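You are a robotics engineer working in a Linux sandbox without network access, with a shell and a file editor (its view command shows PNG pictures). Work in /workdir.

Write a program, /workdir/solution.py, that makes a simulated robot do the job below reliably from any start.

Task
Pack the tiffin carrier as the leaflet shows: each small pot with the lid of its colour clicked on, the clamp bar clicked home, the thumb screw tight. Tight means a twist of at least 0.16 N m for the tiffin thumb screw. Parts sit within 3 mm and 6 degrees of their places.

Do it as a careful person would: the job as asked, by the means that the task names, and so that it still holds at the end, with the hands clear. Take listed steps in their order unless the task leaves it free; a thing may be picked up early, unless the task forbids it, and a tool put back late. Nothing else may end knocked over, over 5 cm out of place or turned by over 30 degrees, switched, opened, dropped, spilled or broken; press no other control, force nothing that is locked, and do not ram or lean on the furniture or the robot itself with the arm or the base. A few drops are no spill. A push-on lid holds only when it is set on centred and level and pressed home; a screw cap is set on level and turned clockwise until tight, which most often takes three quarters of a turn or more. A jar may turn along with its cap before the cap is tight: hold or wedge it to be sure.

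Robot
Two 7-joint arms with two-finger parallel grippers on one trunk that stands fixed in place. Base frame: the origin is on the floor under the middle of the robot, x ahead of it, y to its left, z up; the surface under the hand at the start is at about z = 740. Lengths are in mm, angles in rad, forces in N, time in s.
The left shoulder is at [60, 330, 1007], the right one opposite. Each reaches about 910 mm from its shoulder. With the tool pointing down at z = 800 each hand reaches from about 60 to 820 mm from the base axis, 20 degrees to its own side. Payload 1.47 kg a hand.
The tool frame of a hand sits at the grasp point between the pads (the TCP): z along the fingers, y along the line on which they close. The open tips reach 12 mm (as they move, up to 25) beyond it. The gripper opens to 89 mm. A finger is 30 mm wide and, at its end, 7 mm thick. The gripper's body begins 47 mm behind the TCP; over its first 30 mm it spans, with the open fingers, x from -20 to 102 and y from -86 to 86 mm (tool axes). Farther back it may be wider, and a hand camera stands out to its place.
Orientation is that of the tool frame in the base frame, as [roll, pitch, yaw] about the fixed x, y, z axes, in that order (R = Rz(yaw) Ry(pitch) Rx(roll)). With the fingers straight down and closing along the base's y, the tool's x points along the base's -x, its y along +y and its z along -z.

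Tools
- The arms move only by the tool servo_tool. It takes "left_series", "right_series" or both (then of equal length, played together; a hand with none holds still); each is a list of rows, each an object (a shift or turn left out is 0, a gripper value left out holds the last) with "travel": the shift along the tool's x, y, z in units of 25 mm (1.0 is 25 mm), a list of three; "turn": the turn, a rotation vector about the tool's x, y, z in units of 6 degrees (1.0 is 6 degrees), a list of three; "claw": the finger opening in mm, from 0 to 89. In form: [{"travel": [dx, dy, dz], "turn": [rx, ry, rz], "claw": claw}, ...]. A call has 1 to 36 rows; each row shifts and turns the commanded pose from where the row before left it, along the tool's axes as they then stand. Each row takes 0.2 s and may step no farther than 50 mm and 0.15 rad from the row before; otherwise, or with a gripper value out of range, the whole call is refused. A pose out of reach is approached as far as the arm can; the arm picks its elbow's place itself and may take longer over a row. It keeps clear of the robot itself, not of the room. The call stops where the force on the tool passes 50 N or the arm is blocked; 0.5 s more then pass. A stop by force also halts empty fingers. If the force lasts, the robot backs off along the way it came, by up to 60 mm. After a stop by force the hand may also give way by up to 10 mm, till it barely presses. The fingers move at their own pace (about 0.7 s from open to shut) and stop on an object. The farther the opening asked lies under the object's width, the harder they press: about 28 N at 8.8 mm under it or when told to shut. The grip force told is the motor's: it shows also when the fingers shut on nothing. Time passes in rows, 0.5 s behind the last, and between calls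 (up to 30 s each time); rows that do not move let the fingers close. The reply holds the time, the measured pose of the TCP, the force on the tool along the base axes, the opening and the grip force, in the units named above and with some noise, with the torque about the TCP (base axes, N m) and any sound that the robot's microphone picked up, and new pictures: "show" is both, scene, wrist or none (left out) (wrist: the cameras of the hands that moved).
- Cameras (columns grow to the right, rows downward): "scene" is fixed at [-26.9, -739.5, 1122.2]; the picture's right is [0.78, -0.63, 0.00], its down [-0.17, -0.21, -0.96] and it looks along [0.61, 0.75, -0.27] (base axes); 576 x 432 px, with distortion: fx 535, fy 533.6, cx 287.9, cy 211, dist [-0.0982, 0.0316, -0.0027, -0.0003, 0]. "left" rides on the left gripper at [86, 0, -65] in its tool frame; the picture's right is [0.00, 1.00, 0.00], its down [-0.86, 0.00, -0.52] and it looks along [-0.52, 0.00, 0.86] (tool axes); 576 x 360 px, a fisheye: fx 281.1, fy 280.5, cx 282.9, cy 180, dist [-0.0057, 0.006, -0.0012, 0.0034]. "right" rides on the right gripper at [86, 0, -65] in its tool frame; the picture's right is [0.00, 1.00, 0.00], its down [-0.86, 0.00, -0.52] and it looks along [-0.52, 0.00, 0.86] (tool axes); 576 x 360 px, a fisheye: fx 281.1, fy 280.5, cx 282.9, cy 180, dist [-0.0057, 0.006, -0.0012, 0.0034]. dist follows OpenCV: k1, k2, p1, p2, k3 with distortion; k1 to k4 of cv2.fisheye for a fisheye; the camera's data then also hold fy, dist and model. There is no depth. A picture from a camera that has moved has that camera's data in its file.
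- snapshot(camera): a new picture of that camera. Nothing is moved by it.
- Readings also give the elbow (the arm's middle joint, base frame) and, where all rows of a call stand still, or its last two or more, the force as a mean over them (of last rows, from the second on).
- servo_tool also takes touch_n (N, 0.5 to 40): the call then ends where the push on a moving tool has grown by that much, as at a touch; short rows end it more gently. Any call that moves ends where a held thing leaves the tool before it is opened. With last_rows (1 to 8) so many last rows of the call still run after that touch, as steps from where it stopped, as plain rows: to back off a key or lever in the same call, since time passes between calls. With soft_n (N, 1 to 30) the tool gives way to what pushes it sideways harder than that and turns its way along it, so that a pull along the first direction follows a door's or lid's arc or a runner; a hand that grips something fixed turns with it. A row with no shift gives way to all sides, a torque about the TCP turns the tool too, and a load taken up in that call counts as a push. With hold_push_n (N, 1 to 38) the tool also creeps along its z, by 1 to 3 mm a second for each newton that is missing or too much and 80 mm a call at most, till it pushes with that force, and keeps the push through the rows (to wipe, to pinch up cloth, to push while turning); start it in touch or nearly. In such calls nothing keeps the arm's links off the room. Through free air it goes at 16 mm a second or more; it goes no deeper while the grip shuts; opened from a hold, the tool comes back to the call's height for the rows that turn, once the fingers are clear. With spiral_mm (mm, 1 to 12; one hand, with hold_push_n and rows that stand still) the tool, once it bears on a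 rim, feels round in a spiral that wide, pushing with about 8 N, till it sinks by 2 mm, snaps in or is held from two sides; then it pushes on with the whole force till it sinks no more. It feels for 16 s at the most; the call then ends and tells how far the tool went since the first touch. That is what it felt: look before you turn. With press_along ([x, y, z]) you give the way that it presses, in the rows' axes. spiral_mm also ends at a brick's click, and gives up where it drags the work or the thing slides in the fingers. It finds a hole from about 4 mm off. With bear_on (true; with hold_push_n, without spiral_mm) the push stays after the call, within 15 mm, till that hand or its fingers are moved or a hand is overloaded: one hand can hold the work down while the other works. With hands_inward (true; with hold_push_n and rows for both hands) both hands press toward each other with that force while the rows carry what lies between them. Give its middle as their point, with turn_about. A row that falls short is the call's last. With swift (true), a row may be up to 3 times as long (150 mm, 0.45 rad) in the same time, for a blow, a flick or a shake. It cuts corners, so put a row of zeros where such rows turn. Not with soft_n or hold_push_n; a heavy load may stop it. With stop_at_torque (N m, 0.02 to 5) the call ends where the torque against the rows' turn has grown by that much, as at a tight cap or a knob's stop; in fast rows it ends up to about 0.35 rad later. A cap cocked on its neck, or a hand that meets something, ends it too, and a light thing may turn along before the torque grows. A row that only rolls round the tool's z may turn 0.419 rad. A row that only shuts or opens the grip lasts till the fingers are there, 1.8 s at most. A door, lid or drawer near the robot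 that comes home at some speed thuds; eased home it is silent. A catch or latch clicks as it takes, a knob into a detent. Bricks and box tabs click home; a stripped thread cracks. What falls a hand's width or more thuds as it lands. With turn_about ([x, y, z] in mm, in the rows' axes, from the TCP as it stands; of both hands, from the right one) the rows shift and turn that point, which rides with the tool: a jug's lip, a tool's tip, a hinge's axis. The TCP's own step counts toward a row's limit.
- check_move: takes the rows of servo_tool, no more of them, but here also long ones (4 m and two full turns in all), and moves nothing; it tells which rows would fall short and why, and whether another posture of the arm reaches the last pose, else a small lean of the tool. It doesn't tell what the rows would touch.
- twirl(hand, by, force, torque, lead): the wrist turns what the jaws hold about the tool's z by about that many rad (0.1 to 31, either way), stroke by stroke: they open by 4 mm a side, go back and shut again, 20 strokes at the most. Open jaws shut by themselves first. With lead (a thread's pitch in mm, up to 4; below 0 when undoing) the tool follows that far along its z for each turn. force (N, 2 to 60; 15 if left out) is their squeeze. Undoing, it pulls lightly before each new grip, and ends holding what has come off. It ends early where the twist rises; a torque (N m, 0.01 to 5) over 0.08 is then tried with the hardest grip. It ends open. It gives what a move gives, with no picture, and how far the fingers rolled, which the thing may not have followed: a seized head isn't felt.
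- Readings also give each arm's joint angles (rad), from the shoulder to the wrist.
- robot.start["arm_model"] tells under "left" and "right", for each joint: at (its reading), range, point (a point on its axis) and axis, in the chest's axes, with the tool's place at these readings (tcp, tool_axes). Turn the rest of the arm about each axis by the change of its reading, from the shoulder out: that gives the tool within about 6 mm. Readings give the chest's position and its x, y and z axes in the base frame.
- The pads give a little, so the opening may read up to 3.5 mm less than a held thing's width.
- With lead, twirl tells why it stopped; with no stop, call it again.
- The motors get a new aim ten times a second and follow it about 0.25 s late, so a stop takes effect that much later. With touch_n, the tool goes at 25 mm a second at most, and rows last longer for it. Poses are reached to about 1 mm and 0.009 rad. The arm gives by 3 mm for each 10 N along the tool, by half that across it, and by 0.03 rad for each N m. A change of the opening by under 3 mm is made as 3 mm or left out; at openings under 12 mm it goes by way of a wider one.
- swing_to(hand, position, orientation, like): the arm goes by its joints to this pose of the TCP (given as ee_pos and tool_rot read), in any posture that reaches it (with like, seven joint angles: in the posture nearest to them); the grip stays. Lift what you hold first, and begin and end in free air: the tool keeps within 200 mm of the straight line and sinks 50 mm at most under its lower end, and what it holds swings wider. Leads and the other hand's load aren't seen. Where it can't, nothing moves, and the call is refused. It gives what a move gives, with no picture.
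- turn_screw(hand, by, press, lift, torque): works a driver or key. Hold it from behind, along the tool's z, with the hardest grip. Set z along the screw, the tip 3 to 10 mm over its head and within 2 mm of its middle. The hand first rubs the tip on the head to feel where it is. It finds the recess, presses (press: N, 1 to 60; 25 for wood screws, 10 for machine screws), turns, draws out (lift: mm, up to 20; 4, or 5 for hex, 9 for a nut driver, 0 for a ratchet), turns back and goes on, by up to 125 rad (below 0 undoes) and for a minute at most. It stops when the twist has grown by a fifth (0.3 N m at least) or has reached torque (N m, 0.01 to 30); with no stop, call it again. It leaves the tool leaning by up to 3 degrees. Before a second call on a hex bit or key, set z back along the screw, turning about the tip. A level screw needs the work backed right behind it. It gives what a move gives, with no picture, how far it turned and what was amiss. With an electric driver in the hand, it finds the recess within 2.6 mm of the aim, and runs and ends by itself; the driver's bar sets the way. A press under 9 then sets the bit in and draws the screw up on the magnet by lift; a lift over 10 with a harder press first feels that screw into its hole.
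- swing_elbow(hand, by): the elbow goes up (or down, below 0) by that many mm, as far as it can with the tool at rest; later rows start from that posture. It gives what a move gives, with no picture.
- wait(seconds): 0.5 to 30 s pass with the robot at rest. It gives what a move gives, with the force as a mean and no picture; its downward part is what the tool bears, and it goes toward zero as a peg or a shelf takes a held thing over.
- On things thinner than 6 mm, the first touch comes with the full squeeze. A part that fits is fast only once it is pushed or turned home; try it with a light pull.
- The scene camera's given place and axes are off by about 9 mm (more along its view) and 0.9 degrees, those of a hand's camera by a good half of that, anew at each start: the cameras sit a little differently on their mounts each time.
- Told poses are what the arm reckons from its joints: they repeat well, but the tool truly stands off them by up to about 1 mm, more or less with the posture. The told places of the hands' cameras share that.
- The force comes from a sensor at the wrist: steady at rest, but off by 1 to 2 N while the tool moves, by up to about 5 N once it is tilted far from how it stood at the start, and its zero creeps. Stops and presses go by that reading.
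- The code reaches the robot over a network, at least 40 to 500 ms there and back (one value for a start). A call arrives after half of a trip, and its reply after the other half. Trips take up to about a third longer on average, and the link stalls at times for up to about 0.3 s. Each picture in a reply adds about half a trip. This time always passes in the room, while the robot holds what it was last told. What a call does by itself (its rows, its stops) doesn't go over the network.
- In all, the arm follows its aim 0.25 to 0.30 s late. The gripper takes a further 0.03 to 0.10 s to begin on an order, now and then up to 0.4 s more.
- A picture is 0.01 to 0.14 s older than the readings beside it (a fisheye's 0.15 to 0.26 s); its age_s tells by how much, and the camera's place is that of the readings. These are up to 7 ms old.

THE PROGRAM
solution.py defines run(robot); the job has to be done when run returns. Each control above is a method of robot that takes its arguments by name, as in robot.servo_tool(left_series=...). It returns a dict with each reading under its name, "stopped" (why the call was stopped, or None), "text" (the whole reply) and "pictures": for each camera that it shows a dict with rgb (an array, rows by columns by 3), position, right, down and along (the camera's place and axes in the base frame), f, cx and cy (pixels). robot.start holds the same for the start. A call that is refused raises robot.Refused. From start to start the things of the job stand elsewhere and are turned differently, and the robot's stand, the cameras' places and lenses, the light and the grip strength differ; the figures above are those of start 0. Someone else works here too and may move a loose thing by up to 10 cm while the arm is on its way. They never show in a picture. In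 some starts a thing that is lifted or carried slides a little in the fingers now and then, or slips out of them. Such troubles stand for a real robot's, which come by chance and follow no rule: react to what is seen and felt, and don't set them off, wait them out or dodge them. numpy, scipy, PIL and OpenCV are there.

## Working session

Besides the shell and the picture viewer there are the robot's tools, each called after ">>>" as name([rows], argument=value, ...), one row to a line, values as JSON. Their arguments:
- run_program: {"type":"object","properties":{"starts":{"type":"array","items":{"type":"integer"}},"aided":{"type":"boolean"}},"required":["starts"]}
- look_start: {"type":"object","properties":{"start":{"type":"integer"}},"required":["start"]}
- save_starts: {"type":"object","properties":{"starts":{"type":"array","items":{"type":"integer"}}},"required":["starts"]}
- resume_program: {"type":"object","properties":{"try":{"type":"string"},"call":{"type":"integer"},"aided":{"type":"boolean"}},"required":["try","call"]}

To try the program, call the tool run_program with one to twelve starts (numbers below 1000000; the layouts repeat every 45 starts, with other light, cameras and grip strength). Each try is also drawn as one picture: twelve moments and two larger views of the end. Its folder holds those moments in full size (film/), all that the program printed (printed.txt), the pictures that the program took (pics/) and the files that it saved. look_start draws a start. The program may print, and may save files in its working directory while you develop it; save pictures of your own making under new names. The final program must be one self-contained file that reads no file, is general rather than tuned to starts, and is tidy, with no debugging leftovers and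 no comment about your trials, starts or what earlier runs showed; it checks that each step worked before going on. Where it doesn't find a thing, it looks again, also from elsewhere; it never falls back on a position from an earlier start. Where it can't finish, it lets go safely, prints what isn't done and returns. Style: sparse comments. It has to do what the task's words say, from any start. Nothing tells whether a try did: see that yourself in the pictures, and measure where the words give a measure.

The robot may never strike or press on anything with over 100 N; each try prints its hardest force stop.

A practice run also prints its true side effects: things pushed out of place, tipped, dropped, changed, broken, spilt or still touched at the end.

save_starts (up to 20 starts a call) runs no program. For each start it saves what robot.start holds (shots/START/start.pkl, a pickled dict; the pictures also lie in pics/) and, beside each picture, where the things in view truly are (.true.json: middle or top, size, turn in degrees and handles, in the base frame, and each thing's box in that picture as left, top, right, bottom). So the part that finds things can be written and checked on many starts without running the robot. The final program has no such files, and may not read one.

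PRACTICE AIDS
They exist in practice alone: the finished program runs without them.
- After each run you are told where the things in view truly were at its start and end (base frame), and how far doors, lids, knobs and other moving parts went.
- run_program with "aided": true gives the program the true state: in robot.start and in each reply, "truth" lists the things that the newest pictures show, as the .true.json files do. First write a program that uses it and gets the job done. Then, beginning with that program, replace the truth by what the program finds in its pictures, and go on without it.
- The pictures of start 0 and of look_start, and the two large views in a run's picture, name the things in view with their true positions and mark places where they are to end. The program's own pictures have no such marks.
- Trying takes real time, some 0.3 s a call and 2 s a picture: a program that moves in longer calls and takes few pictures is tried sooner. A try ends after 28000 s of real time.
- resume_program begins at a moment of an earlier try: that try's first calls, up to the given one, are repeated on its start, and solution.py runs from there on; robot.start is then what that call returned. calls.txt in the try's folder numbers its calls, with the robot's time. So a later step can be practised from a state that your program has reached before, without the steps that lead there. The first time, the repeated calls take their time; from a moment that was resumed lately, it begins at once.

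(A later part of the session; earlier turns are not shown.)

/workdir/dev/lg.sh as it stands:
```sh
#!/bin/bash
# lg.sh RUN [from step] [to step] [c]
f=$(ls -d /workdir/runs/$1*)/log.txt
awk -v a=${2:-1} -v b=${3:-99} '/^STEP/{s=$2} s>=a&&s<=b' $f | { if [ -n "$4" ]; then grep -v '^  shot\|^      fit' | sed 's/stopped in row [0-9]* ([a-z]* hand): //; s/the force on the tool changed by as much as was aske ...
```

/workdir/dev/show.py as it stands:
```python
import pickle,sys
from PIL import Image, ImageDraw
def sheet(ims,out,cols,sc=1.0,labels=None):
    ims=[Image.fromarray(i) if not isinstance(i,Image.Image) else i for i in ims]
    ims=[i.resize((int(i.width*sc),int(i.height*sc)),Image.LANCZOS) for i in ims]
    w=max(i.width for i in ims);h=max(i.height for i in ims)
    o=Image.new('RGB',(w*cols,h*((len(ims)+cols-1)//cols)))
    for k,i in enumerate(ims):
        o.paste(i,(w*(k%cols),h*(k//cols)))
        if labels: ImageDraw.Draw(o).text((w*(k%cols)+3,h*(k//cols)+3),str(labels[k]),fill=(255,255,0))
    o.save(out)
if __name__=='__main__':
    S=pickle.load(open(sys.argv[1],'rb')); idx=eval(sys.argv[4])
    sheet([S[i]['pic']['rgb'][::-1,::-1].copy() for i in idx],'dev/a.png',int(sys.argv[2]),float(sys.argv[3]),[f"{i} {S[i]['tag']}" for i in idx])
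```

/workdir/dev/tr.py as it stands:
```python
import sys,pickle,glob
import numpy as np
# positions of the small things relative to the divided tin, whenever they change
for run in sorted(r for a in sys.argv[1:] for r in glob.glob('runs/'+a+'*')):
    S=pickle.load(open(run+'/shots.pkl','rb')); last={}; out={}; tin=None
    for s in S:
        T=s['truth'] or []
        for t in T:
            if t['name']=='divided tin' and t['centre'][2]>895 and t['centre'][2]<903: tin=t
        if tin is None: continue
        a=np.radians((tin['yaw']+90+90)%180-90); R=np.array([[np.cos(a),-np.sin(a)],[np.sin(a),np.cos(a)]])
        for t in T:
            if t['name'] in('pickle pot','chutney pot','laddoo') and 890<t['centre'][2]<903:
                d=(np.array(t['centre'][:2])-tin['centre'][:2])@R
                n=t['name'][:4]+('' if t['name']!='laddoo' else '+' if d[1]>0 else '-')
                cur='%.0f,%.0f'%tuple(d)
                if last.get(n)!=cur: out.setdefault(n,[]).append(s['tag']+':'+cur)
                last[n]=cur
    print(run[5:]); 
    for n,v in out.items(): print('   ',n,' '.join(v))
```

```bash
cd /workdir; cat src/h_scene.py src/e_shapes.py src/f_maps.py
```

```text
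# ---------------------------------------------------------------- the scene

MOUNT_SPREAD = np.array([0.01, 0.01, 0.01, 5, 5, 5, 0.01])


def facing(views, p, radius, least=0.3):
    """The views that best show what lies around a place."""
    ring = p + arc(radius, 10, 'step', spacing=radius / 3)[0][None]
    weights = np.array([view.read(view.clear, ring)[1].mean() for view in views])
    return [views[k] for k in np.argsort(-weights)[:8] if weights[k] > least]


def sighting(view, thing, p, R):
    """A fit in one view alone that bears with a camera not yet calibrated."""
    points = ground(at(p, BOARD), thing.radius + 34)
    cue = thing.cue([view], points) * (norm(points - at(p, BOARD), axis=-1) < 30)
    return thing.fit([view], points[np.unravel_index(cue.argmax(), cue.shape)], R, 'xy', (6, 3, 2))


def calibrate(arm, views, things, rough):
    """Adjusts the camera's mount till all its views agree on where the things are."""
    views = [view for view in views if view.arm is arm]
    for first in (rough, False, False):
        seen = []
        for thing in things:
            fits = [sighting(view, thing, thing.p, thing.R) if first else thing.fit([view], thing.p, thing.R, 'xy', (4, 2))
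                    for view in facing(views, thing.p, thing.radius)]
            marks = [mark for fit in fits for mark in fit.marks
                     if fit.score > 0.45 and fit.count > 30 and (first or norm(fit.p - thing.p) < 6)]
            if len(marks) > 1:
                seen.append((thing, marks))
        if not seen:
            return

        def misfit(x):
            arm.mount = x[:7] * MOUNT_SPREAD
            return np.concatenate([residuals(marks, spin(d[2] / 100) @ thing.R * (1 + d[3] / 100 * (1 - UP)), thing.p + at(d, 0))
                                   for (thing, marks), d in zip(seen, x[7:].reshape(-1, 4))])

        x = np.r_[arm.mount / MOUNT_SPREAD, np.zeros(4 * len(seen))]
        for scale in (4, 1.5) if first else (0.7,):
            x = adjust(misfit, x, scale, np.r_[np.ones(7), np.tile([1e-3, 1e-3, 0.1, 1], len(seen))])
        arm.mount = x[:7] * MOUNT_SPREAD
        for (thing, _), d in zip(seen, x[7:].reshape(-1, 4)):
            thing.p, thing.R = thing.p + at(d, 0), spin(d[2] / 100) @ thing.R


@lru_cache
def hand_points(opening):
    """Points on the hand's outline in the tool frame."""
    half, tip = opening / 2, tip_depth(opening)
    link = np.interp(opening, [0, 26, 45, 89], [56, 63, 72, 87])
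    boxes = [(-15, 15, half, half + 7, tip - 40, tip), (-4, 4, half, half + 12, tip - 40, tip - 8),
             (-10, 10, half, half + 32, tip - 52, tip - 38), (-8, 8, 0, link, -68, -42), (-25, 25, 0, 52, -80, -47),
             (-36, 36, 0, 52, -140, -80), (-56, -35, 0, 17, -120, -80), (30, 110, 0, 17, -100, -62), (-38, 38, 0, 38, -190, -140)]
    points = []
    for k, box in enumerate(boxes):
        axes = [np.linspace(a, b, int((b - a) / (8 if k < 2 else 18)) + 2) for a, b in np.reshape(box, (3, 2))]
        points.append(np.stack(np.meshgrid(*axes), -1).reshape(-1, 3))
    return np.vstack(points + [part * [1, -1, 1] for part in points])


class Scene:
    def __init__(self):
        self.frame, self.board = Frame('frame'), None
        self.tins = [Tin('rice tin'), Tin('dal tin', 'yellow'), Tin('egg curry tin', 'red'), Tin('divided tin')]
        self.pots = [Pot('pickle pot', 'red'), Pot('chutney pot', 'green')]
        self.caps = [Cap('pickle pot lid', 'red'), Cap('chutney pot lid', 'green')]
        self.laddoos = [Laddoo('first laddoo', 'orange'), Laddoo('second laddoo', 'orange')]
        self.lid, self.bar, self.screw = Lid('lid'), Bar('clamp bar'), Screw('thumb screw', 'yellow')
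        self.loose = self.tins + self.pots + self.caps + self.laddoos + [self.lid, self.bar, self.screw]
        self.packed = []

    @property
    def top(self):
        """The uppermost round part of the carrier."""
        return ([self.frame] + [thing for thing in self.packed if isinstance(thing, (Tin, Lid))])[-1]

    @property
    def level(self):
        return self.top.p[2] + (TIN_HEIGHT if isinstance(self.top, Tin) else 7)

    def pack(self, thing):
        if thing in self.loose:
            self.loose.remove(thing)
            self.packed.append(thing)

    def lose(self, thing):
        if thing in self.loose:
            thing.p = None

    def carries(self, thing):
        """Whether a thing was last in or over the carrier."""
        return thing.p is not None and norm((thing.p - self.frame.p)[:2]) < 60

    def find_frame(self, views):
        points, best = ground([500, 70, BOARD], (320, 500)), (0.5, None)
        for peak in peaks(self.frame.cue(views, points), points, 80, 12, 0.12):
            for yaw in rad([-90, -102, -78]):
                fits = [sighting(view, self.frame, points[peak], spin(yaw)) for view in facing(views, points[peak], 58)]
                score = sum(fit.score * fit.count for fit in fits) / (sum(fit.count for fit in fits) + 60)
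                if score > best[0]:
                    best = score, max(fits, key=lambda fit: fit.score * fit.count)
        if best[1]:
            self.frame.take(best[1])
        return best[1] is not None

    def measure_board(self, views):
        self.board = Fit(views, board_shape, self.frame.p + self.frame.R @ BOARD_MIDDLE, self.frame.R, 'xyc', (8, 4, 2))
        wood = self.board.p + ground(np.zeros(3), BOARD_HALF - 20)[::6, ::6] @ self.board.R.T
        for arm in {view.arm for view in views}:
            tints, weights = zip(*(view.read(view.tint, wood) for view in views if view.arm is arm))
            arm.wood = np.median(np.array(tints)[np.array(weights) > 0.3], 0)

    def inside(self, p):
        """How far within the board's edge a place lies."""
        return (BOARD_HALF - np.abs((p - self.board.p) @ self.board.R)[..., :2]).min(-1)

    def blocks(self, but=(), fixtures=True):
        frame = self.frame
        blocks = [(*frame.p[:2], self.level + 20 * (self.top is self.lid), 60)]
        for end in (-1, 1):
            blocks += [(*(frame.p + frame.R @ [end * 63, 0, FRAME_HEIGHT]), 9),
                       (*at(frame.p + frame.R[:, 0] * end * 63, self.level), 15)]
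        if fixtures:
            blocks += [(*(self.board.p + self.board.R @ [x, y, z]), radius) for x, y, z, radius in FIXTURES]
        for thing in self.loose:
            if thing.p is not None and thing not in but:
                blocks += thing.blocks()
        return np.array(blocks)

    def clearance(self, points, blocks):
        """How much room these points have. The wall beyond the tins and the leaflet behind the board count too."""
        out = np.hypot(points[:, :1] - blocks[:, 0], points[:, 1:2] - blocks[:, 1]) - blocks[:, 3]
        local = (points - self.board.p) @ self.board.R
        return min(np.maximum(out, points[:, 2:] - blocks[:, 2] + 3).min(),
                   np.maximum(-self.inside(points), points[:, 2] - BOARD + 7).min(), points[:, 2].min() - TABLE + 7,
                   (BOARD_HALF[1] + 42 + 0.55 * local[:, 2] - local[:, 1]).min(), (BOARD_HALF[0] + 155 + local[:, 0]).min())

    def unpacked(self, view):
        """The view with the stack masked out."""
        levels = np.linspace(BOARD, self.level, 6)
        stack = np.vstack([at(self.frame.p, 0) + arc(60, z, 'step', spacing=15)[0] for z in levels])
        return view.without(stack) if self.packed else view

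    def rate(self, thing, views, fits):
        for fit in fits:
            fit.score *= thing.likeness(views, fit)
        return fits

    def candidates(self, thing, views, middle, half, count):
        """Fits of a thing around a place, away from the things already known."""
        points = ground(at(middle, BOARD), np.add(half, thing.radius))
        points[self.inside(points) < 0, 2] = TABLE
        cue, fits = thing.cue(views, points) * (np.abs(points - middle)[..., :2] <= half).all(-1), []
        for x, y, _, radius in self.blocks([thing], False):
            cue[np.hypot(points[..., 0] - x, points[..., 1] - y) < radius + (25 if thing.radius > 50 else 4)] = 0
        for peak in peaks(cue, points, min(1.6 * thing.radius, 80), count, 0.15):
            seen = facing(views, points[peak], thing.radius)
            if seen:
                fits += self.rate(thing, seen, thing.guesses(seen, points[peak], float(self.inside(points[peak]))))
        return fits

    def search(self, things, views, middle, half, least=0.38, count=6):
        """Looks for things afresh; the surest match of each size is settled first. Gives those not found."""
        missing = list(things)
        for kinds in ((Tin, Lid), (Pot, Cap, Laddoo, Screw), Bar):
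            offers = [(fit, thing) for thing in things if isinstance(thing, kinds)
                      for fit in self.candidates(thing, views, middle, half, count)]
            for fit, thing in sorted(offers, key=lambda offer: -offer[0].score):
                taken = any(norm((other.p - fit.p)[:2]) < 0.7 * (other.radius + thing.radius)
                            for other in things if isinstance(other, kinds) and other not in missing)
                if thing in missing and fit.score > least and not taken:
                    thing.take(fit)
                    missing.remove(thing)
        return missing

    def still_there(self, thing, view, wary=True):
        fit = thing.fit([view], thing.p, thing.R)
        return fit.score * (thing.likeness([view], fit) if wary else 1) > 0.38 and norm(fit.p - thing.p) < 6

    def refine(self, thing, views):
        inside = float(self.inside(thing.p))
        views = sorted(views, key=lambda view: norm(view.eye - thing.p))[:2 if inside > 15 else 4]
        fits = [thing.fit(views, thing.p, thing.R)]
        if inside < 15 or isinstance(thing, Screw):
            fits += thing.guesses(views, at(thing.p, BOARD if inside > 0 else TABLE), inside)
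        thing.take(max(self.rate(thing, views, fits), key=lambda fit: fit.score))

    def review(self, view, but):
        """Follows up the things that are no longer where they were."""
        for thing in self.loose:
            if thing is not but and thing.p is not None and facing([view], thing.p, thing.radius, 0.65):
                if not self.still_there(thing, view):
                    p, R = thing.p, thing.R
                    self.search([thing], [view], p, 120, 0.55, 3)
                    if norm(thing.p - p) < 15:
                        thing.p, thing.R = p, R

    def follow_carrier(self, views):
        """Measures the carrier's top ring again; False if it has been moved."""
        top = self.top
        ring = [arc(*{Frame: (58, BASE_HEIGHT, 'step'), Tin: (TIN_RADIUS, TIN_HEIGHT, 'ridge'), Lid: (58.6, 7.2, 'step')}[type(top)])]
        fit = Fit(views, lambda eye: ring, top.p, None, 'xy', (5, 3, 2))
        if fit.count < 45 or fit.score > 0.4 and norm(fit.p - top.p) < 4:
            if fit.count > 80 and top is not self.frame:
                top.p = fit.p
            return True
        points = ground(top.p, 170)
        for peak in peaks(edge_maps(views, points, ring)[0], points, 30, 3, 0.25):
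            found = Fit(views, lambda eye: ring, points[peak])
            if found.score > max(0.55, fit.score + 0.15):
                shift = found.p - top.p
                for thing in [self.frame] + self.packed:
                    thing.p = thing.p + shift
                return norm(shift) < 4
        return True

    def measure_frame(self, views):
        shape = frame_shape(self.level - BOARD if self.packed else 0)
        fit = Fit(views, shape, self.frame.p, self.frame.R, 'xyc', (6, 3, 2))
        if fit.score > 0.45 and fit.count > 40 and norm((fit.p - self.top.p)[:2]) < 4:
            self.frame.take(fit)


def tin_rim(eye):
    return [arc(TIN_RADIUS, TIN_HEIGHT, 'ridge')]


def tin_lugs(eye):
    curves = []
    for end in (-1, 1):
        slope = -end * unit(eye - [end * 65, 0, LUG_TOP])[[0, 2]]
        start = 60.5 + (TIN_HEIGHT - LUG_TOP + 1) * max(0, slope[0] / abs(slope[1]))
        if start < 67:
            curves += [line([end * start, y, LUG_TOP], [end * 71, y, LUG_TOP], 'ridge', 0.7) for y in (-10.8, 10.8)]
    return curves


def tin_shape(eye):
    return tin_rim(eye) + tin_lugs(eye)


def frame_shape(level=0.0):
    """The frame's outline above this height; the uprights stand on its x axis."""
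    def shape(eye):
        curves = [] if level else [arc(58, BASE_HEIGHT, 'step')]
        for end in (-1, 1):
            corners = np.array([[end * x, y, 0] for x in (61.3, 64.3) for y in (-7.5, 7.5)])
            angles = [wrap(bearing(corner - eye) - bearing(corners.mean(0) - eye)) for corner in corners]
            for corner in corners[[np.argmin(angles), np.argmax(angles)]]:
                curves.append(line(at(corner, level + 5), at(corner, 198), 'step', 2.5 if not level else 1.5))
            curves.append(line([end * 62.8, -4.5, FRAME_HEIGHT], [end * 62.8, 4.5, FRAME_HEIGHT], 'ridge', 0.7))
        return curves
    return shape


def pot_shape(eye):
    return drum(eye, 16.9, 1.7, 24.1, 'hue') + [arc(16.2, 24, 'ridge', bearing(eye), 1.3, 1.2)]


def pot_rim(eye):
    return [arc(16.2, 24, 'ridge', spacing=1.2)]


def cap_shape(eye):
    return drum(eye, 19.6, 0.8, 11.6, 'hue')


def cap_top(eye):
    return [arc(19.4, 11.6, 'step', spacing=1.5)]


def laddoo_shape(eye):
    middle = np.array([0, 0, 15.3])
    distance = norm(eye - middle)
    points, tangents, kind = arc(16.8 * np.sqrt(1 - (16.8 / distance) ** 2), 16.8 ** 2 / distance, 'hue', spacing=1.5)
    R = align(UP, unit(eye - middle))
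    return [(middle + points @ R.T, tangents @ R.T, kind)]


def lid_shape(eye):
    return [arc(58.6, 7.2, 'step')] + drum(eye, 11.2, 10.5, 25.3, 'step')


def bar_shape(eye):
    curves = [arc(5.1, 16, 'step', spacing=1), arc(11, 16, 'step', bearing(eye) + np.pi, 1.2, 1)]
    for end in (-1, 1):
        curves += [line([end * x, -y, 12], [end * x, y, 12], spacing=1) for x, y in ((68.5, 11.8), (65.4, 8.6), (60.3, 8.6))]
        for side in (-1, 1):
            curves += [line([end * a, side * y, 12], [end * b, side * y, 12], spacing=1.5)
                       for a, b, y in ((12, 57, 8.6), (56, 68.5, 11.8))]
    return curves


def screw_shape(eye):
    """Origin in the middle of the head, z away from the shank."""
    curves = screw_head(eye)
    for points, tangents, kind in drum(eye, 3.9, -30.5, -12, 'hue'):
        through = points + (eye - points) * ((-7 - points[:, 2]) / (eye[2] - points[:, 2] + 1e-6))[:, None]
        seen = (points[:, 2] < -12.5) & ((eye[2] < -7) | (norm(through[:, :2], axis=1) > 16))
        if seen.any():
            curves.append((points[seen], tangents[seen], kind))
    return curves


def screw_head(eye):
    return drum(eye, 14.45, -6.7, 6.7, 'hue')


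def board_shape(eye):
    corners = [np.r_[BOARD_HALF * signs, 0] for signs in ((1, 1), (1, -1), (-1, -1), (-1, 1))]
    return [line(a, b, 'hue', 8) for a, b in zip(corners, corners[1:] + corners[:1])]


# ---------------------------------------------------------------- maps of where a thing may lie

CELL = 2.0


def ground(middle, half):
    x, y = (m + np.arange(-h, h + 1, CELL) for m, h in zip(middle[:2], np.broadcast_to(half, 2)))
    return np.stack(np.broadcast_arrays(x[:, None], y[None], middle[2]), -1)


def correlate(image, kernel):
    return cv2.filter2D(image.astype(np.float32), -1, kernel.astype(np.float32), borderType=cv2.BORDER_CONSTANT)


def edge_maps(views, points, curves, yaws=(0.0,)):
    """How well the edges, seen from above, follow a flat outline laid at each point, for each yaw."""
    outline, tangents = (np.vstack([curve[k] for curve in curves]) for k in (0, 1))
    layers = 0
    for view in views:
        image, weight = view.read(view.colour, points + UP * outline[:, 2].mean())
        weight = cv2.erode(weight, np.ones((3, 3)))
        along_x, along_y = np.gradient(image, axis=(0, 1))
        edge = ((along_x + 1j * along_y) ** 2).sum(-1)
        edge *= weight / (np.abs(edge) + 60)
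        layers = layers + np.dstack([edge.real, edge.imag, weight])
    layers = cv2.GaussianBlur(layers, (0, 0), 1.0)
    size, maps = int(norm(outline[:, :2], axis=1).max() / CELL) + 1, []
    for yaw in yaws:
        cells = np.round((outline @ spin(yaw).T)[:, :2] / CELL).astype(int) + size
        angle = 2 * (bearing(tangents.T) + yaw)
        kernel = np.zeros((2 * size + 1, 2 * size + 1, 3))
        np.add.at(kernel, tuple(cells.T), np.c_[-np.cos(angle), -np.sin(angle), np.ones(len(angle))] / len(angle))
        real, imaginary, weight = (correlate(layers[..., k], kernel[..., k]) for k in range(3))
        maps.append((real + imaginary) / (weight + 0.3))
    return np.array(maps)


def colour_map(views, points, colour, radius, levels):
    """How much of a stack of discs at each point has this colour."""
    disc = norm(ground(np.zeros(3), 20), axis=-1) <= radius
    votes = weights = 0
    for view in views:
        layer = view.painted(colour)
        for level in levels:
            image, weight = view.read(layer, points + UP * level)
            votes, weights = votes + image * weight, weights + weight
    return correlate(votes, disc) / (correlate(weights, disc) + 0.2 * disc.sum() * len(levels))


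def peaks(score, points, apart, count, least):
    score = score.copy()
    for _ in range(count):
        best = np.unravel_index(score.argmax(), score.shape)
        if score[best] < least:
            return
        yield best
        score[norm(points - points[best], axis=-1) < apart] = 0


def average(views, layers, points):
    """The weighted mean over the views of a layer along the last axis but one of the points."""
    values, weights = zip(*(view.read(layer, points) for view, layer in zip(views, layers)))
    return (np.array(values) * weights).sum((0, -1)) / (np.sum(weights, (0, -1)) + 1e-3)


def ridges(views, points, across):
    """How much brighter each row of points is than what lies beside it."""
    light = [view.colour[..., 0] for view in views]
    on, left, right = (average(views, light, points + k * across) for k in (0, -1, 1))
    return (on - (left + right) / 2) / (np.median(on) + 10)
```

```bash
cd /workdir; python3 dev/sum.py 037_start16 | tail -20; cat dev/mk.py; cat dev/exp.py; python3 dev/mk.py; wc -l solution.py
```

```text
037_start16 grip 0 snap  | 15:aside@403
import sys,glob,pickle,base64,py_compile
# usage: mk.py final | mk.py [last] [run step]
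src=''.join(open(f).read() for f in sorted(glob.glob('/workdir/src/*.py')))
a=sys.argv[1:]
if a!=['final']:
    res=None
    if len(a)>1:
        st=pickle.load(open(glob.glob(f'/workdir/runs/{a[1]}*')[0]+'/states.pkl','rb'))[int(a[2])]
        res=base64.b64encode(pickle.dumps(st)).decode(); print('resume at call',st[1])
    src+=f'\nRESUME={res!r}\nLAST={a[0] if a else 99}\n'+open('/workdir/dev/dbg.py').read()
import os
if os.environ.get('EXP'): src+=open('/workdir/dev/exp.py').read()
open('/workdir/solution.py','w').write(src); py_compile.compile('/workdir/solution.py',doraise=True)

def rel(job):
    t=TRUTH['divided tin'][0]['centre']
    return ' '.join('%s %s'%(n[:4],(np.array(x['centre'])-t)[:2])+(' t%d'%x['tilt']) for n in ('pickle pot lid','chutney pot lid','laddoo') for x in TRUTH[n] if x['centre'][2]>880)
def experiment(job):
    s=job.scene
    for cap,pot,a in zip(s.caps,s.pots,(0,np.pi)):
        job.close_pot(cap,pot,a); job.find_inside(cap,cap_top,cap.p[2]); both('clicked',(cap.p-job.compartment(a))[:2],rel(job))
    arm=job.arm
    for cap,a in zip(s.caps,(0,np.pi)):
        for off in ([0,2.5,0],[-2,0,0],None):
            if off is None: job.find_inside(cap,cap_top,cap.p[2]); off=at(job.compartment(a)-cap.p,0)
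            before=cap.p
            job.touch(cap.p+UP*cap.height,down(bearing(job.outward(0)))); p0=arm.p
            arm.move(arm.p+off-UP*0.5,step=0.6); f=arm.force; p1=arm.p
            arm.move(arm.p+UP*15,step=5)
            job.find_inside(cap,cap_top,cap.p[2]); both('drag',np.array(off)[:2],'hand',p1-p0,'F',f,'moved',(cap.p-before)[:2],'now',(cap.p-job.compartment(a))[:2],rel(job))
    for laddoo,angle in zip(s.laddoos,(np.pi/2,3*np.pi/2)):
        job.fetch(laddoo); arm=job.arm
        for k,h in enumerate((16,16,16,16,16)):
            hold=job.hold
            yaws = bearing(job.outward(angle)) + np.array([0, np.pi])
            R = spin(min(yaws, key=lambda yaw: abs(arm.roll(job.compartment(angle), down(yaw)))))
            job.put(lambda:(job.compartment(angle),R),[(50,3),(h+4,2),(h,0.7)],2,h+3)
            got=hold.pose[0]; job.release(laddoo.opening)
            job.find_inside(laddoo,laddoo_shape,job.compartment(angle)[2])
            both('drop',hold.p,'from',got-job.compartment(angle),'to',(laddoo.p-job.compartment(angle))[:2],rel(job))
            if k<4:
                hand,axes=hold.hand(at(job.compartment(angle,34),laddoo.p[2]),R)
                arm.travel(at(hand,CRUISE),axes,claw=laddoo.opening)
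                if not job.close_on(laddoo,hand,axes,laddoo.opening): both('no regrip'); break
                arm.move(arm.p+UP*25,step=4)
        s.pack(laddoo)
_steps2=Job.steps
def steps2(job):
    _steps2(job); return [('exp',experiment,(job,))]
Job.steps=steps2
Job.attempt.__defaults__=(1,)
1812 solution.py
```

```bash
cd /workdir; cat dev/dbg.py; python3 dev/tr.py 036_start19 | tail -40
```

```text
# ======== dev wrapper
import pickle, base64, time, traceback
np.set_printoptions(precision=1, suppress=True, linewidth=220)
SHOTS=[]; TRUTH={}; LOG=open('log.txt','w'); NCALL=[0]
def log(*a): print(*a,file=LOG); LOG.flush()
def both(*a): print(*a); log(*a)
_call=Arm.call
def call(self,control,**args):
    r=_call(self,control,**args); NCALL[0]+=1
    seen=set()
    for t in r.get('truth') or []:
        if t['name'] not in seen: TRUTH[t['name']]=[]
        seen.add(t['name']); TRUTH[t['name']].append(t)
    n=len(args.get(self.side+'_series',[]))
    extra=[l[:110] for l in r['text'].split('\n') if not l.startswith(('left_','right_','chest','clock','stopped','stops so','picture')) and 'joints allow' not in l and l.strip()]
    log(f"  c{NCALL[0]} {self.side[0]} {control[:5]} n{n}",{k:v for k,v in args.items() if 'series' not in k and k!='hand'} or '','p',self.p,'yaw %.0f lean %.0f'%(np.degrees(wrap(yaw_of(self.R))),np.degrees(np.arccos(np.clip(-self.R[2,2],-1,1)))),'F',self.force,'T%.2f'%self.reading('torque')[2],'w',self.width,self.reading('grasp_force'),'q7 %.1f'%self.q[6],'E%d,%d,%d'%tuple(self.reading('elbow')),(r['stopped'] or '')[:90],extra or '')
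    if control=='twirl': log('     TEXT',r['text'].split('right_elbow' if self.side=='right' else 'left_elbow')[-1].replace('\n',' | ')[-200:])
    if args.get('show'):
        pic=dict(r['pictures'][self.side])
        SHOTS.append(dict(tag=f'c{NCALL[0]}',side=self.side,pic=pic,p=self.p,R=self.R,w=self.width,truth=r.get('truth'),mount=self.mount.copy(),wood=self.wood))
        log('  shot',len(SHOTS)-1)
    return r
Arm.call=call
NAME={'lid':'tiffin lid','clamp bar':'tiffin clamp bar','thumb screw':'tiffin thumb screw','frame':'tiffin frame','first laddoo':'laddoo','second laddoo':'laddoo'}
def err(t,p=None,R=None):
    p=t.p if p is None else p; R=t.R if R is None else R
    if p is None: return 'MISSING'
    c=p+R[:,2]*{Screw:-12,Bar:8,Frame:104}.get(type(t),t.height/2)
    tilt=np.degrees(np.arccos(np.clip(R[2,2],-1,1)))
    ts=TRUTH.get(NAME.get(t.name,t.name))
    if not ts: return f'{p} tilt {tilt:.0f}'
    x=min(ts,key=lambda x:norm((x['centre']-c)[:2]))
    dy=wrap(np.degrees(bearing(R[:,0]))-x['yaw'],180) if isinstance(t,(Tin,Bar,Frame)) else 0
    return f"{p} err {c-x['centre']} dyaw {dy:.1f} tilt {tilt:.0f}/{x['tilt']}"
def wrapm(cls,name,after):
    f=getattr(cls,name)
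    def g(self,*a,**k):
        r=f(self,*a,**k); after(self,r,*a,**k); return r
    setattr(cls,name,g)
wrapm(Thing,'take',lambda s,r,fit:log('    take',s.name,err(s),'sc %.2f n %d'%(fit.score,fit.count)))
wrapm(Hold,'measure',lambda s,r,v:log('    hold',s.thing.name,s.p,'ax',np.degrees(s.R[:2,2]),err(s.thing,*s.pose)))
wrapm(Job,'choose_grasp',lambda s,r,arm,t,f:log('     grasp',t.name,(g:=r[0]).p,'yaw %.0f lean %.0f'%(np.degrees(wrap(yaw_of(g.R))),np.degrees(np.arcsin(g.R[2,0]))),g.direct,g.width,'room %.1f'%r[1]))
wrapm(Scene,'still_there',lambda s,r,t,*v:r or log('    NOT THERE',t.name,err(t)))
wrapm(Scene,'search',lambda s,r,ts,*a,**k:log('    search',[t.name for t in ts] if len(ts)<3 else 'all','missing',[t.name for t in r]))
wrapm(Scene,'follow_carrier',lambda s,r,v:log('    carrier',r,s.top.name,err(s.top)))
wrapm(Job,'nested',lambda s,r,t,*a:log('    nested',r,LASTFIT[0],err(t)))
wrapm(Job,'in_compartment',lambda s,r,t,sh,a:log('    compartment',r,t.p-s.compartment(a),err(t)))
LASTFIT=[None]
wrapm(Job,'touch',lambda s,r,p,R:log('    touch',p,'met %.1f'%r))
wrapm(Job,'find_inside',lambda s,r,t,*a:isinstance(t,Cap) and log('    capoff',t.name,(t.p-s.compartment(0 if 'pickle' in t.name else np.pi))[:2]))
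wrapm(Job,'lower',lambda s,r,p,*a:log('    lower',r,'want',p,'got',s.hold.pose[0]))
for nm in ('hunt','set_aside'):
    def mk(nm,f):
        def g(self,*a): both('  !!',nm,*[getattr(x,'name','') for x in a]); return f(self,*a)
        return g
    setattr(Job,nm,mk(nm,getattr(Job,nm)))
_init=Trouble.__init__
Trouble.__init__=lambda s,*a:(both('  !! TROUBLE',NCALL[0],str(a[0])[:100]),_init(s,*a))[1]
def dump(job):
    b=job.scene.board
    if b is not None: b.marks=[]
    return dict(scene={k:v for k,v in job.scene.__dict__.items()},arms=[(a.mount,a.wood) for a in job.arms],arm=job.arm and job.arm.side)
def plain(job):
    s=job.scene; allt=[s.frame]+s.tins+s.pots+s.caps+s.laddoos+[s.lid,s.bar,s.screw]
    return dict(things={t.name:(t.p,t.R) for t in allt},packed=[t.name for t in s.packed],board=(s.board.p,s.board.R),arms=[(a.mount,a.wood) for a in job.arms],arm=job.arm and job.arm.side)
def restore(job,d):
    s=job.scene; allt={t.name:t for t in [s.frame]+s.loose}
    for n,(p,R) in d['things'].items(): allt[n].p,allt[n].R=p,R
    for n in d['packed']: s.pack(allt[n])
    s.board=Fit([],board_shape,*d['board'])
    for a,(m,w) in zip(job.arms,d['arms']): a.mount,a.wood=m,w
    job.arm={'left':job.left,'right':job.right,None:None}[d['arm']]
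STATES={}
_steps=Job.steps
def steps(job):
    out=[]; L=_steps(job); first=0
    if RESUME:
        first,c,d=pickle.loads(base64.b64decode(RESUME)); restore(job,d); NCALL[0]=c
    for k,(words,f,args,vital) in enumerate(L):
        def g(*a,k=k,f=f,words=words):
            log('STEP',k,words); t=time.time()
            r=f(*a)
            STATES[k+1]=(k+1,NCALL[0],plain(job)); pickle.dump(STATES,open('states.pkl','wb'))
            if k==0:
                for a_ in job.arms: log('    mount',a_.mount*[573,573,573,10,10,10,1000]/10)
                for t_ in [job.scene.frame]+job.scene.loose: log('    found',t_.name,err(t_))
            log('DONE',k,'call',NCALL[0],'%.0fs'%(time.time()-t),err(a[0]) if a else '')
            return r
        if first<=k<LAST: out.append(Step(words,g,args,vital))
    return out
Job.steps=steps
_run=run
def run(robot):
    t=time.time()
    try: _run(robot)
    except Exception: both(traceback.format_exc()[-900:])
    both('steps done',max(STATES,default=0),'calls',NCALL[0],'shots',len(SHOTS),'%.0fs'%(time.time()-t))
    for s in SHOTS: s['pic']={k:v for k,v in s['pic'].items()}
    pickle.dump(SHOTS,open('shots.pkl','wb'))

_fit=Fit.__init__
def fit_init(self,views,shape,p,R=None,free='xy',reaches=(8,4,2.5,2),axes=np.eye(3),pivot=0.0):
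    _fit(self,views,shape,p,R,free,reaches,axes,pivot)
    if 'zab' in free: LASTFIT[0]=(self.p,np.degrees(self.R[:2,2]),round(self.score,2))
    if axes is not None and not np.allclose(axes,np.eye(3)):
        log('      fit',free,reaches[0],'sc %.2f n %d'%(self.score,self.count),'dp',axes.T@(self.p-p),'dr',np.degrees(axes.T@rotvec(self.R@R.T)))
Fit.__init__=fit_init
036_start19
    pick c174:-33,-1 c256:-33,-2 c321:-34,-1 c330:-34,0 c386:-34,1 c397:-34,-0
    chut c216:34,1 c274:34,2 c290:33,1 c321:33,2 c386:34,2 c397:34,1
    ladd- c321:-3,-33 c337:2,-32 c375:1,-33 c386:2,-32 c397:2,-33
    ladd+ c360:-11,37 c386:-10,37 c408:-9,37
```

```bash
cd /workdir; grep -n "STEP\|DONE" runs/036_start19/log.txt | tail -14; dev/lg.sh 036_start19 352 378 | cut -c1-200
```

```text
435:STEP 7 the pickle pot lid clicked on
494:DONE 7 call 253 82s [418.5  89.7 899.3] err [0.5 0.7 1.1] dyaw 0.0 tilt 0/0
496:STEP 8 the chutney pot lid clicked on
552:DONE 8 call 287 64s [483.4  90.1 899.3] err [-0.6  0.1  1.1] dyaw 0.0 tilt 0/0
554:STEP 9 the closed pots in their places
580:DONE 9 call 300 17s 
582:STEP 10 the first laddoo in its place
651:DONE 10 call 337 67s [450.4  55.1 883.3] err [-1.6 -0.9  0.3] dyaw 0.0 tilt 0/0
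653:STEP 11 the second laddoo in its place
715:STEP 11 the second laddoo in its place
732:STEP 11 the second laddoo in its place
749:STEP 11 the second laddoo in its place
766:STEP 11 the second laddoo in its place
783:STEP 11 the second laddoo in its place
```

```bash
cd /workdir; sed -n 690,735p runs/036_start19/log.txt | cut -c1-210
```

```text
  c358 r servo n5  p [450.  120.2 994.6] yaw -91 lean 0 F [0.1 0.2 0. ] T0.01 w 35.6 0.1 q7 -0.6 E200,-227,1247  
  c359 r servo n12  p [410.4  89.6 994.6] yaw -180 lean 0 F [-0.1  0.5 -0.2] T0.01 w 69.5 0.1 q7 0.9 E150,-248,1278  
  c360 r servo n1 {'show': 'wrist'} p [410.5  89.8 994.6] yaw -180 lean 0 F [-0.2  0.4 -0.3] T0.01 w 69.5 0.0 q7 0.9 E150,-248,1278  
  shot 82
    carrier True divided tin [449.7  87.9 878.3] err [-1.3 -0.1  0.8] dyaw 0.6 tilt 0/0
  c361 r servo n7  p [425.  121.6 994.4] yaw 130 lean 0 F [-0.3  0.3  0. ] T0.01 w 69.5 0.1 q7 1.8 E169,-219,1261  
  c362 r servo n1 {'show': 'wrist'} p [424.8 121.3 994.4] yaw 130 lean 0 F [-0.2  0.4  0.1] T0.01 w 69.5 0.0 q7 1.8 E169,-220,1260  
  shot 83
    carrier True divided tin [449.9  87.7 878.3] err [-1.1 -0.3  0.8] dyaw 0.6 tilt 0/0
  c363 r servo n13  p [424.2  59.9 994.4] yaw -130 lean 0 F [ 0.3  0.3 -0.2] T0.01 w 69.5 0.1 q7 0.0 E148,-263,1283  
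  c364 r servo n1 {'show': 'wrist'} p [424.6  59.9 994.4] yaw -130 lean 0 F [0.  0.8 0.1] T0.02 w 69.5 0.0 q7 0.0 E148,-263,1283  
  shot 84
    carrier True divided tin [450.   87.3 878.3] err [-1.  -0.7  0.8] dyaw 0.6 tilt 0/0
    take second laddoo [440.4 123.6 883.3] err [-0.6 -1.4  0.3] dyaw 0.0 tilt 0/78 sc 0.67 n 70
    compartment False [-9.8  3.3  0. ] [440.4 123.6 883.3] err [-0.6 -1.4  0.3] dyaw 0.0 tilt 0/78
  c365 r servo n1  p [ 424.7   59.9 1010.4] yaw -130 lean 0 F [-0.2  0.1 -0.1] T0.01 w 69.5 0.0 q7 0.0 E147,-263,1284  
  c366 r servo n5  p [ 450.6  121.3 1009.6] yaw -91 lean 0 F [ 0.1  0.  -0.1] T0.02 w 35.6 0.0 q7 -0.6 E199,-225,1247  
  c367 r servo n6  p [451.4 120.7 944.7] yaw -91 lean 0 F [ 0.1  0.4 -0.4] T0.01 w 35.6 0.0 q7 -0.6 E204,-222,1244  
  c368 r servo n9 {'touch_n': 5} p [451.  121.5 937. ] yaw -91 lean 0 F [-0.2  0.2  0.6] T0.01 w 35.6 0.3 q7 -0.6 E206,-221,1242 stopped in row 6 (right hand): the force on the tool changed by as much as was as
  c369 r servo n3  p [ 450.7  120.4 1009.6] yaw -91 lean 0 F [-0.2  0.1 -0.5] T0.01 w 35.6 0.0 q7 -0.6 E197,-224,1248  
  c370 r servo n1  p [ 440.3  123.1 1009.6] yaw -91 lean 0 F [ 0.   0.1 -0.1] T0.01 w 35.6 0.1 q7 -0.6 E194,-224,1251  
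  c371 r servo n6  p [440.9 124.  946.7] yaw -91 lean 0 F [-0.4 -1.3  4. ] T0.03 w 36.1 0.5 q7 -0.6 E201,-224,1246  
  c372 r servo n9 {'touch_n': 5} p [441.  124.3 946.7] yaw -91 lean 0 F [-0.5 -0.6  1.1] T0.03 w 35.6 0.9 q7 -0.6 E201,-224,1246 stopped in row 3 (right hand): the force on the tool changed by as much as was as
  !! TROUBLE 372 the second laddoo could not be gripped again
  c373 r servo n6  p [ 440.   124.1 1009.9] yaw -91 lean 0 F [ 0.   0.2 -0.2] T0.01 w 35.6 0.0 q7 -0.6 E192,-226,1252  
STEP 11 the second laddoo in its place
  c374 r servo n12  p [409.5  89.7 994.7] yaw -180 lean 0 F [ 0.2  0.5 -0.2] T0.02 w 69.5 0.0 q7 0.9 E148,-247,1279  
  c375 r servo n1 {'show': 'wrist'} p [409.7  89.7 994.5] yaw -180 lean 0 F [ 0.3  0.5 -0.3] T0.01 w 69.5 0.0 q7 0.9 E148,-247,1279  
  shot 85
    carrier True divided tin [449.4  88.9 878.3] err [-1.6 -0.1  0.8] dyaw 0.6 tilt 0/0
    take second laddoo [440.3 124.7 883.3] err [-0.7 -1.3  0.3] dyaw 0.0 tilt 0/78 sc 0.55 n 70
    compartment False [-9.3  2.8  0. ] [440.3 124.7 883.3] err [-0.7 -1.3  0.3] dyaw 0.0 tilt 0/78
  c376 r servo n1  p [ 409.7   89.  1009.8] yaw -180 lean 0 F [-0.1  0.6 -0.4] T0.01 w 69.5 0.0 q7 0.9 E147,-247,1280  
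  c377 r servo n12  p [ 450.4  121.3 1009.7] yaw -90 lean 0 F [-0.5  0.2 -0.3] T0.02 w 35.6 0.0 q7 -0.6 E198,-223,1248  
  c378 r servo n6  p [450.4 120.6 944.9] yaw -91 lean 0 F [-0.6  0.  -0.3] T0.01 w 35.6 0.1 q7 -0.6 E204,-223,1244  
  c379 r servo n9 {'touch_n': 5} p [450.1 121.8 935.8] yaw -91 lean 0 F [-0.5  0.2  1. ] T0.01 w 35.6 0.2 q7 -0.6 E207,-221,1243 stopped in row 6 (right hand): the force on the tool changed by as much as was as
  c380 r servo n3  p [ 450.8  120.8 1010.2] yaw -91 lean 0 F [-0.4  0.2 -0.3] T0.02 w 35.6 0.0 q7 -0.6 E199,-223,1248  
  c381 r servo n1  p [ 440.6  123.9 1010. ] yaw -90 lean 0 F [-0.2  0.1  0. ] T0.01 w 35.6 0.0 q7 -0.6 E193,-226,1252  
  c382 r servo n6  p [441.  125.  946.7] yaw -90 lean 0 F [-0.8 -0.6  3.6] T0.03 w 36.1 0.3 q7 -0.6 E199,-224,1247  
  c383 r servo n9 {'touch_n': 5} p [441.  125.2 946.8] yaw -90 lean 0 F [-0.4  0.5  1.7] T0.02 w 35.6 0.1 q7 -0.6 E200,-224,1247 stopped in row 3 (right hand): the force on the tool changed by as much as was as
  !! TROUBLE 383 the second laddoo could not be gripped again
  c384 r servo n6  p [ 440.4  126.1 1009.6] yaw -90 lean 0 F [-0.2  0.3 -0.5] T0.01 w 35.6 0.0 q7 -0.6 E195,-223,1250  
STEP 11 the second laddoo in its place
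  c385 r servo n12  p [409.8  90.9 995.1] yaw 180 lean 0 F [-0.2  0.3 -0.2] T0.01 w 69.5 0.0 q7 0.9 E150,-244,1276  
  c386 r servo n1 {'show': 'wrist'} p [409.8  91.  995.1] yaw -180 lean 0 F [ 0.   0.5 -0.4] T0.02 w 69.5 0.1 q7 0.9 E150,-244,1276  
  shot 86
```

```bash
cd /workdir; cp dev/exp.py dev/exp_old.py; cat > dev/exp.py <<'EOF'

_restore=restore
def restore(job,d):
    _restore(job,d); job.scene.laddoos[1].p=np.array([440.4,123.6,883.3]); NCALL[0]=364
EOF
EXP=1 python3 dev/mk.py 14 036_start19 11
```

```text
resume at call 337
```

>>> resume_program(try="036_start19", call=364, aided=true)

```text
start 19: the program ran to its end; ended at 1190 s after 253 calls; force stops 0; side effects: none; picture: runs/038_start19/film.png
truly, at the start (base frame, mm): rice tin middle [485.0, 265.0, 774.0], turned -90.0 degrees; dal tin middle [514.0, 503.0, 774.0], turned -126.0 degrees; egg curry tin middle [319.0, 505.0, 774.0], turned 124.0 degrees; divided tin middle [316.0, 317.0, 774.0], turned -175.0 degrees; chutney pot middle [343.0, 106.0, 764.0], turned 37.0 degrees; laddoo middle [428.0, -335.0, 768.0], turned -47.0 degrees; pickle pot middle [298.0, 32.0, 764.0], turned -108.0 degrees; laddoo middle [261.0, -428.0, 757.0], turned -179.0 degrees; tiffin lid middle [511.0, -87.0, 765.0], turned -69.0 degrees; chutney pot lid middle [241.0, 29.0, 758.0], turned 96.0 degrees; pickle pot lid middle [346.0, -139.0, 758.0], turned 78.0 degrees; tiffin clamp bar middle [485.0, -255.0, 770.0], turned -90.0 degrees; tiffin thumb screw middle [366.0, -62.0, 767.0], turned -78.0 degrees; tiffin frame middle [450.0, 90.0, 856.0], turned -90.0 degrees; tiffin leaflet middle [720.0, 91.0, 873.0], turned -91.0 degrees; tiffin parts board middle [400.0, 90.0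, 757.0], turned -90.0 degrees
truly, at the end (base frame, mm): rice tin middle [450.0, 89.0, 780.0], turned -91.0 degrees; dal tin middle [451.0, 90.0, 820.0], turned -91.0 degrees; egg curry tin middle [451.0, 89.0, 860.0], turned -91.0 degrees; divided tin middle [451.0, 89.0, 900.0], turned -91.0 degrees; laddoo middle [452.0, 56.0, 899.0], turned 44.0 degrees; pickle pot middle [417.0, 89.0, 895.0], turned -99.0 degrees; laddoo middle [452.0, 119.0, 900.0], turned -80.0 degrees; tiffin lid middle [451.0, 88.0, 931.0], turned -89.0 degrees; chutney pot lid middle [484.0, 89.0, 904.0], turned 35.0 degrees; pickle pot lid middle [417.0, 89.0, 904.0], turned 57.0 degrees; tiffin clamp bar middle [485.0, -255.0, 770.0], turned -90.0 degrees; tiffin thumb screw middle [369.0, -62.0, 767.0], turned 11.0 degrees
  !! TROUBLE 352 the second laddoo is not seen in the carrier
Trouble: the second laddoo is not seen in the carrier
  !! hunt second laddoo
  !! TROUBLE 391 the second laddoo is not found
Trouble: the second laddoo is not found
  !! hunt second laddoo
  !! TROUBLE 431 the second laddoo is not found
Trouble: the second laddoo is not found
  !! hunt second laddoo
  !! TROUBLE 471 the second laddoo is not found
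Trouble: the second laddoo is not found
  !! hunt second laddoo
  !! TROUBLE 511 the second laddoo is not found
Trouble: the second laddoo is not found
  !! hunt second laddoo
  !! TROUBLE 551 the second laddoo is not found
Trouble: the second laddoo is not found
Not done: the second laddoo in its place
steps done 14 calls 590 shots 102 432s
```

```bash
cd /workdir; sed -n 1,50p runs/038_start19/log.txt | cut -c1-220; cat dev/pick.py
```

```text
  c338 r servo n2  p [ 424.7   60.1 1010.5] yaw -130 lean 0 F [-0.3  0.1 -0.3] T0.01 w 69.5 0.1 q7 0.0 E147,-263,1284  
STEP 11 the second laddoo in its place
  c339 r servo n7  p [409.9  90.2 994.7] yaw 180 lean 0 F [-0.3  0.7 -0.1] T0.02 w 69.5 0.2 q7 0.9 E151,-248,1278  
  c340 r servo n1 {'show': 'wrist'} p [409.9  90.  994.6] yaw -180 lean 0 F [-0.2  0.5 -0.2] T0.01 w 69.5 0.1 q7 0.9 E151,-248,1278  
  shot 0
    carrier True divided tin [449.8  87.9 878.3] err [-1.2 -0.1  0.8] dyaw 0.6 tilt 0/0
    take second laddoo [440.  123.9 883.3] err [-1.  -1.1  0.3] dyaw 0.0 tilt 0/78 sc 0.56 n 70
    compartment False [-10.    2.9   0. ] [440.  123.9 883.3] err [-1.  -1.1  0.3] dyaw 0.0 tilt 0/78
  c341 r servo n1  p [409.9  90.  994.6] yaw -180 lean 0 F [ 0.   0.4 -0.2] T0.02 w 0.0 22.4 q7 0.9 E151,-248,1278  
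  c342 r servo n3  p [440.  124.3 948.8] yaw -180 lean 0 F [-0.3  0.7  0.4] T0.01 w 0.0 22.6 q7 1.0 E189,-216,1250  
  c343 r servo n16 {'touch_n': 2} p [440.1 124.7 938.8] yaw 179 lean 0 F [0.  0.4 0.7] T0.01 w 0.0 22.9 q7 1.0 E191,-214,1248 stopped in row 14 (right hand): the force on the tool changed by as much as was asked; the 
    touch [440.  123.9 915.3] met 914.4
  c344 r servo n30 {'hold_push_n': 2} p [458.3 117.2 939.3] yaw 179 lean 0 F [-0.4  0.1  2.6] T0.02 w 0.0 22.6 q7 0.9 E196,-215,1245  
  c345 r servo n3  p [457.7 117.9 954. ] yaw 179 lean 0 F [-0.2  0.3 -0.1] T0.01 w 0.0 22.6 q7 0.9 E195,-214,1246  
  c346 r servo n4  p [457.  118.2 994.2] yaw 180 lean 0 F [-0.2  0.7 -0.2] T0.02 w 0.0 22.5 q7 0.9 E192,-216,1248  
  c347 r servo n2  p [410.4  90.4 994.7] yaw -180 lean 0 F [-0.3  0.2  0.1] T0.01 w 70.0 0.0 q7 0.9 E152,-248,1277  
  c348 r servo n1 {'show': 'wrist'} p [410.3  90.5 994.5] yaw -180 lean 0 F [-0.1  0.1 -0.2] T0.01 w 70.0 0.1 q7 0.9 E152,-248,1277  
  shot 1
    carrier True divided tin [450.   87.8 878.3] err [-1.  -0.2  0.8] dyaw 0.6 tilt 0/0
  c349 r servo n7  p [424.4 121.4 994.4] yaw 130 lean 0 F [ 0.   0.2 -0.1] T0.02 w 70.0 0.0 q7 1.8 E168,-219,1261  
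  c350 r servo n1 {'show': 'wrist'} p [424.5 121.  994.3] yaw 130 lean 0 F [-0.2  0.1  0. ] T0.01 w 70.0 0.1 q7 1.8 E168,-219,1261  
  shot 2
    carrier True divided tin [449.8  87.9 878.3] err [-1.2 -0.1  0.8] dyaw 0.6 tilt 0/0
  c351 r servo n13  p [424.5  59.5 994.9] yaw -130 lean 0 F [0.  0.2 0. ] T0.01 w 70.0 0.0 q7 0.0 E148,-263,1283  
  c352 r servo n1 {'show': 'wrist'} p [424.5  59.7 994.8] yaw -130 lean 0 F [ 0.1  0.3 -0.2] T0.01 w 70.0 0.2 q7 0.0 E148,-263,1283  
  shot 3
    carrier True divided tin [450.   87.2 878.3] err [-1.  -0.8  0.8] dyaw 0.6 tilt 0/0
  !! TROUBLE 352 the second laddoo is not seen in the carrier
  c353 r servo n2  p [ 424.4   59.9 1010. ] yaw -130 lean 0 F [-0.2  0.4 -0.3] T0.01 w 70.0 0.1 q7 0.0 E146,-263,1284  
STEP 11 the second laddoo in its place
  !! hunt second laddoo
  c354 r servo n9  p [ 360.  -329.1 1021.3] yaw -180 lean 0 F [-0.4  0.3 -0.1] T0.01 w 88.9 0.0 q7 0.0 E-66,-338,1276  
  c355 r servo n1 {'show': 'wrist'} p [ 360.  -330.  1021.3] yaw -180 lean 0 F [-0.2  0.3 -0.1] T0.01 w 88.9 0.0 q7 0.0 E-66,-338,1276  
  shot 4
  c356 r servo n3  p [ 488.  -330.2 1021.1] yaw -180 lean 0 F [ 0.   0.  -0.3] T0.01 w 88.9 0.0 q7 0.0 E63,-332,1304  
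  c357 r servo n1 {'show': 'wrist'} p [ 489.5 -329.7 1020.5] yaw -180 lean 0 F [ 0.   0.2 -0.3] T0.01 w 88.9 0.0 q7 0.0 E65,-331,1305  
  shot 5
  c358 r servo n12  p [ 390.9 -328.7 1019.8] yaw 90 lean 0 F [-0.2  0.2 -0.4] T0.01 w 88.9 0.1 q7 1.5 E-36,-308,1288  
  c359 r servo n1 {'show': 'wrist'} p [ 390.8 -328.8 1019.5] yaw 90 lean 0 F [ 0.   0.4 -0.6] T0.01 w 88.9 0.1 q7 1.5 E-36,-308,1288  
  shot 6
    search ['second laddoo'] missing ['second laddoo']
  c360 r servo n12  p [ 359. -160. 1020.] yaw -180 lean 0 F [-0.2  0.3 -0.5] T0.02 w 88.9 0.0 q7 0.4 E-23,-346,1292  
  c361 r servo n1 {'show': 'wrist'} p [ 359.1 -160.3 1020.1] yaw -180 lean 0 F [ 0.   0.4 -0.2] T0.02 w 88.9 0.0 q7 0.4 E-23,-346,1292  
  shot 7
  c362 r servo n3  p [ 489.9 -159.9 1020.2] yaw -180 lean 0 F [-0.4 -0.2  0.2] T0.02 w 88.9 0.1 q7 0.4 E94,-313,1302  
  c363 r servo n1 {'show': 'wrist'} p [ 489.5 -159.6 1019.9] yaw -180 lean 0 F [ 0.   0.  -0.2] T0.02 w 88.9 0.1 q7 0.4 E94,-314,1302  
  shot 8
  c364 r servo n12  p [ 389.1 -159.3 1020.3] yaw 90 lean 0 F [-0.5 -0.3 -0.3] T0.01 w 88.9 0.0 q7 1.9 E-5,-324,1297  
  c365 r servo n1 {'show': 'wrist'} p [ 389.  -159.6 1019.9] yaw 90 lean 0 F [-0.3  0.3 -0.3] T0.02 w 88.9 0.1 q7 1.9 E-5,-324,1297  
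  shot 9
# pick.py cols scale run:tag,tag run:tag ...
import sys,pickle,glob; sys.path.insert(0,'dev')
from show import sheet
ims=[];lab=[]
for a in sys.argv[3:]:
    run,tags=a.split(':'); S={s['tag']:s for s in pickle.load(open(glob.glob(f'runs/{run}*')[0]+'/shots.pkl','rb'))}
    for t in tags.split(','): ims.append(S['c'+t]['pic']['rgb'][::-1,::-1].copy()); lab.append(run[-3:]+' c'+t)
sheet(ims,'dev/a.png',int(sys.argv[1]),float(sys.argv[2]),lab)
```

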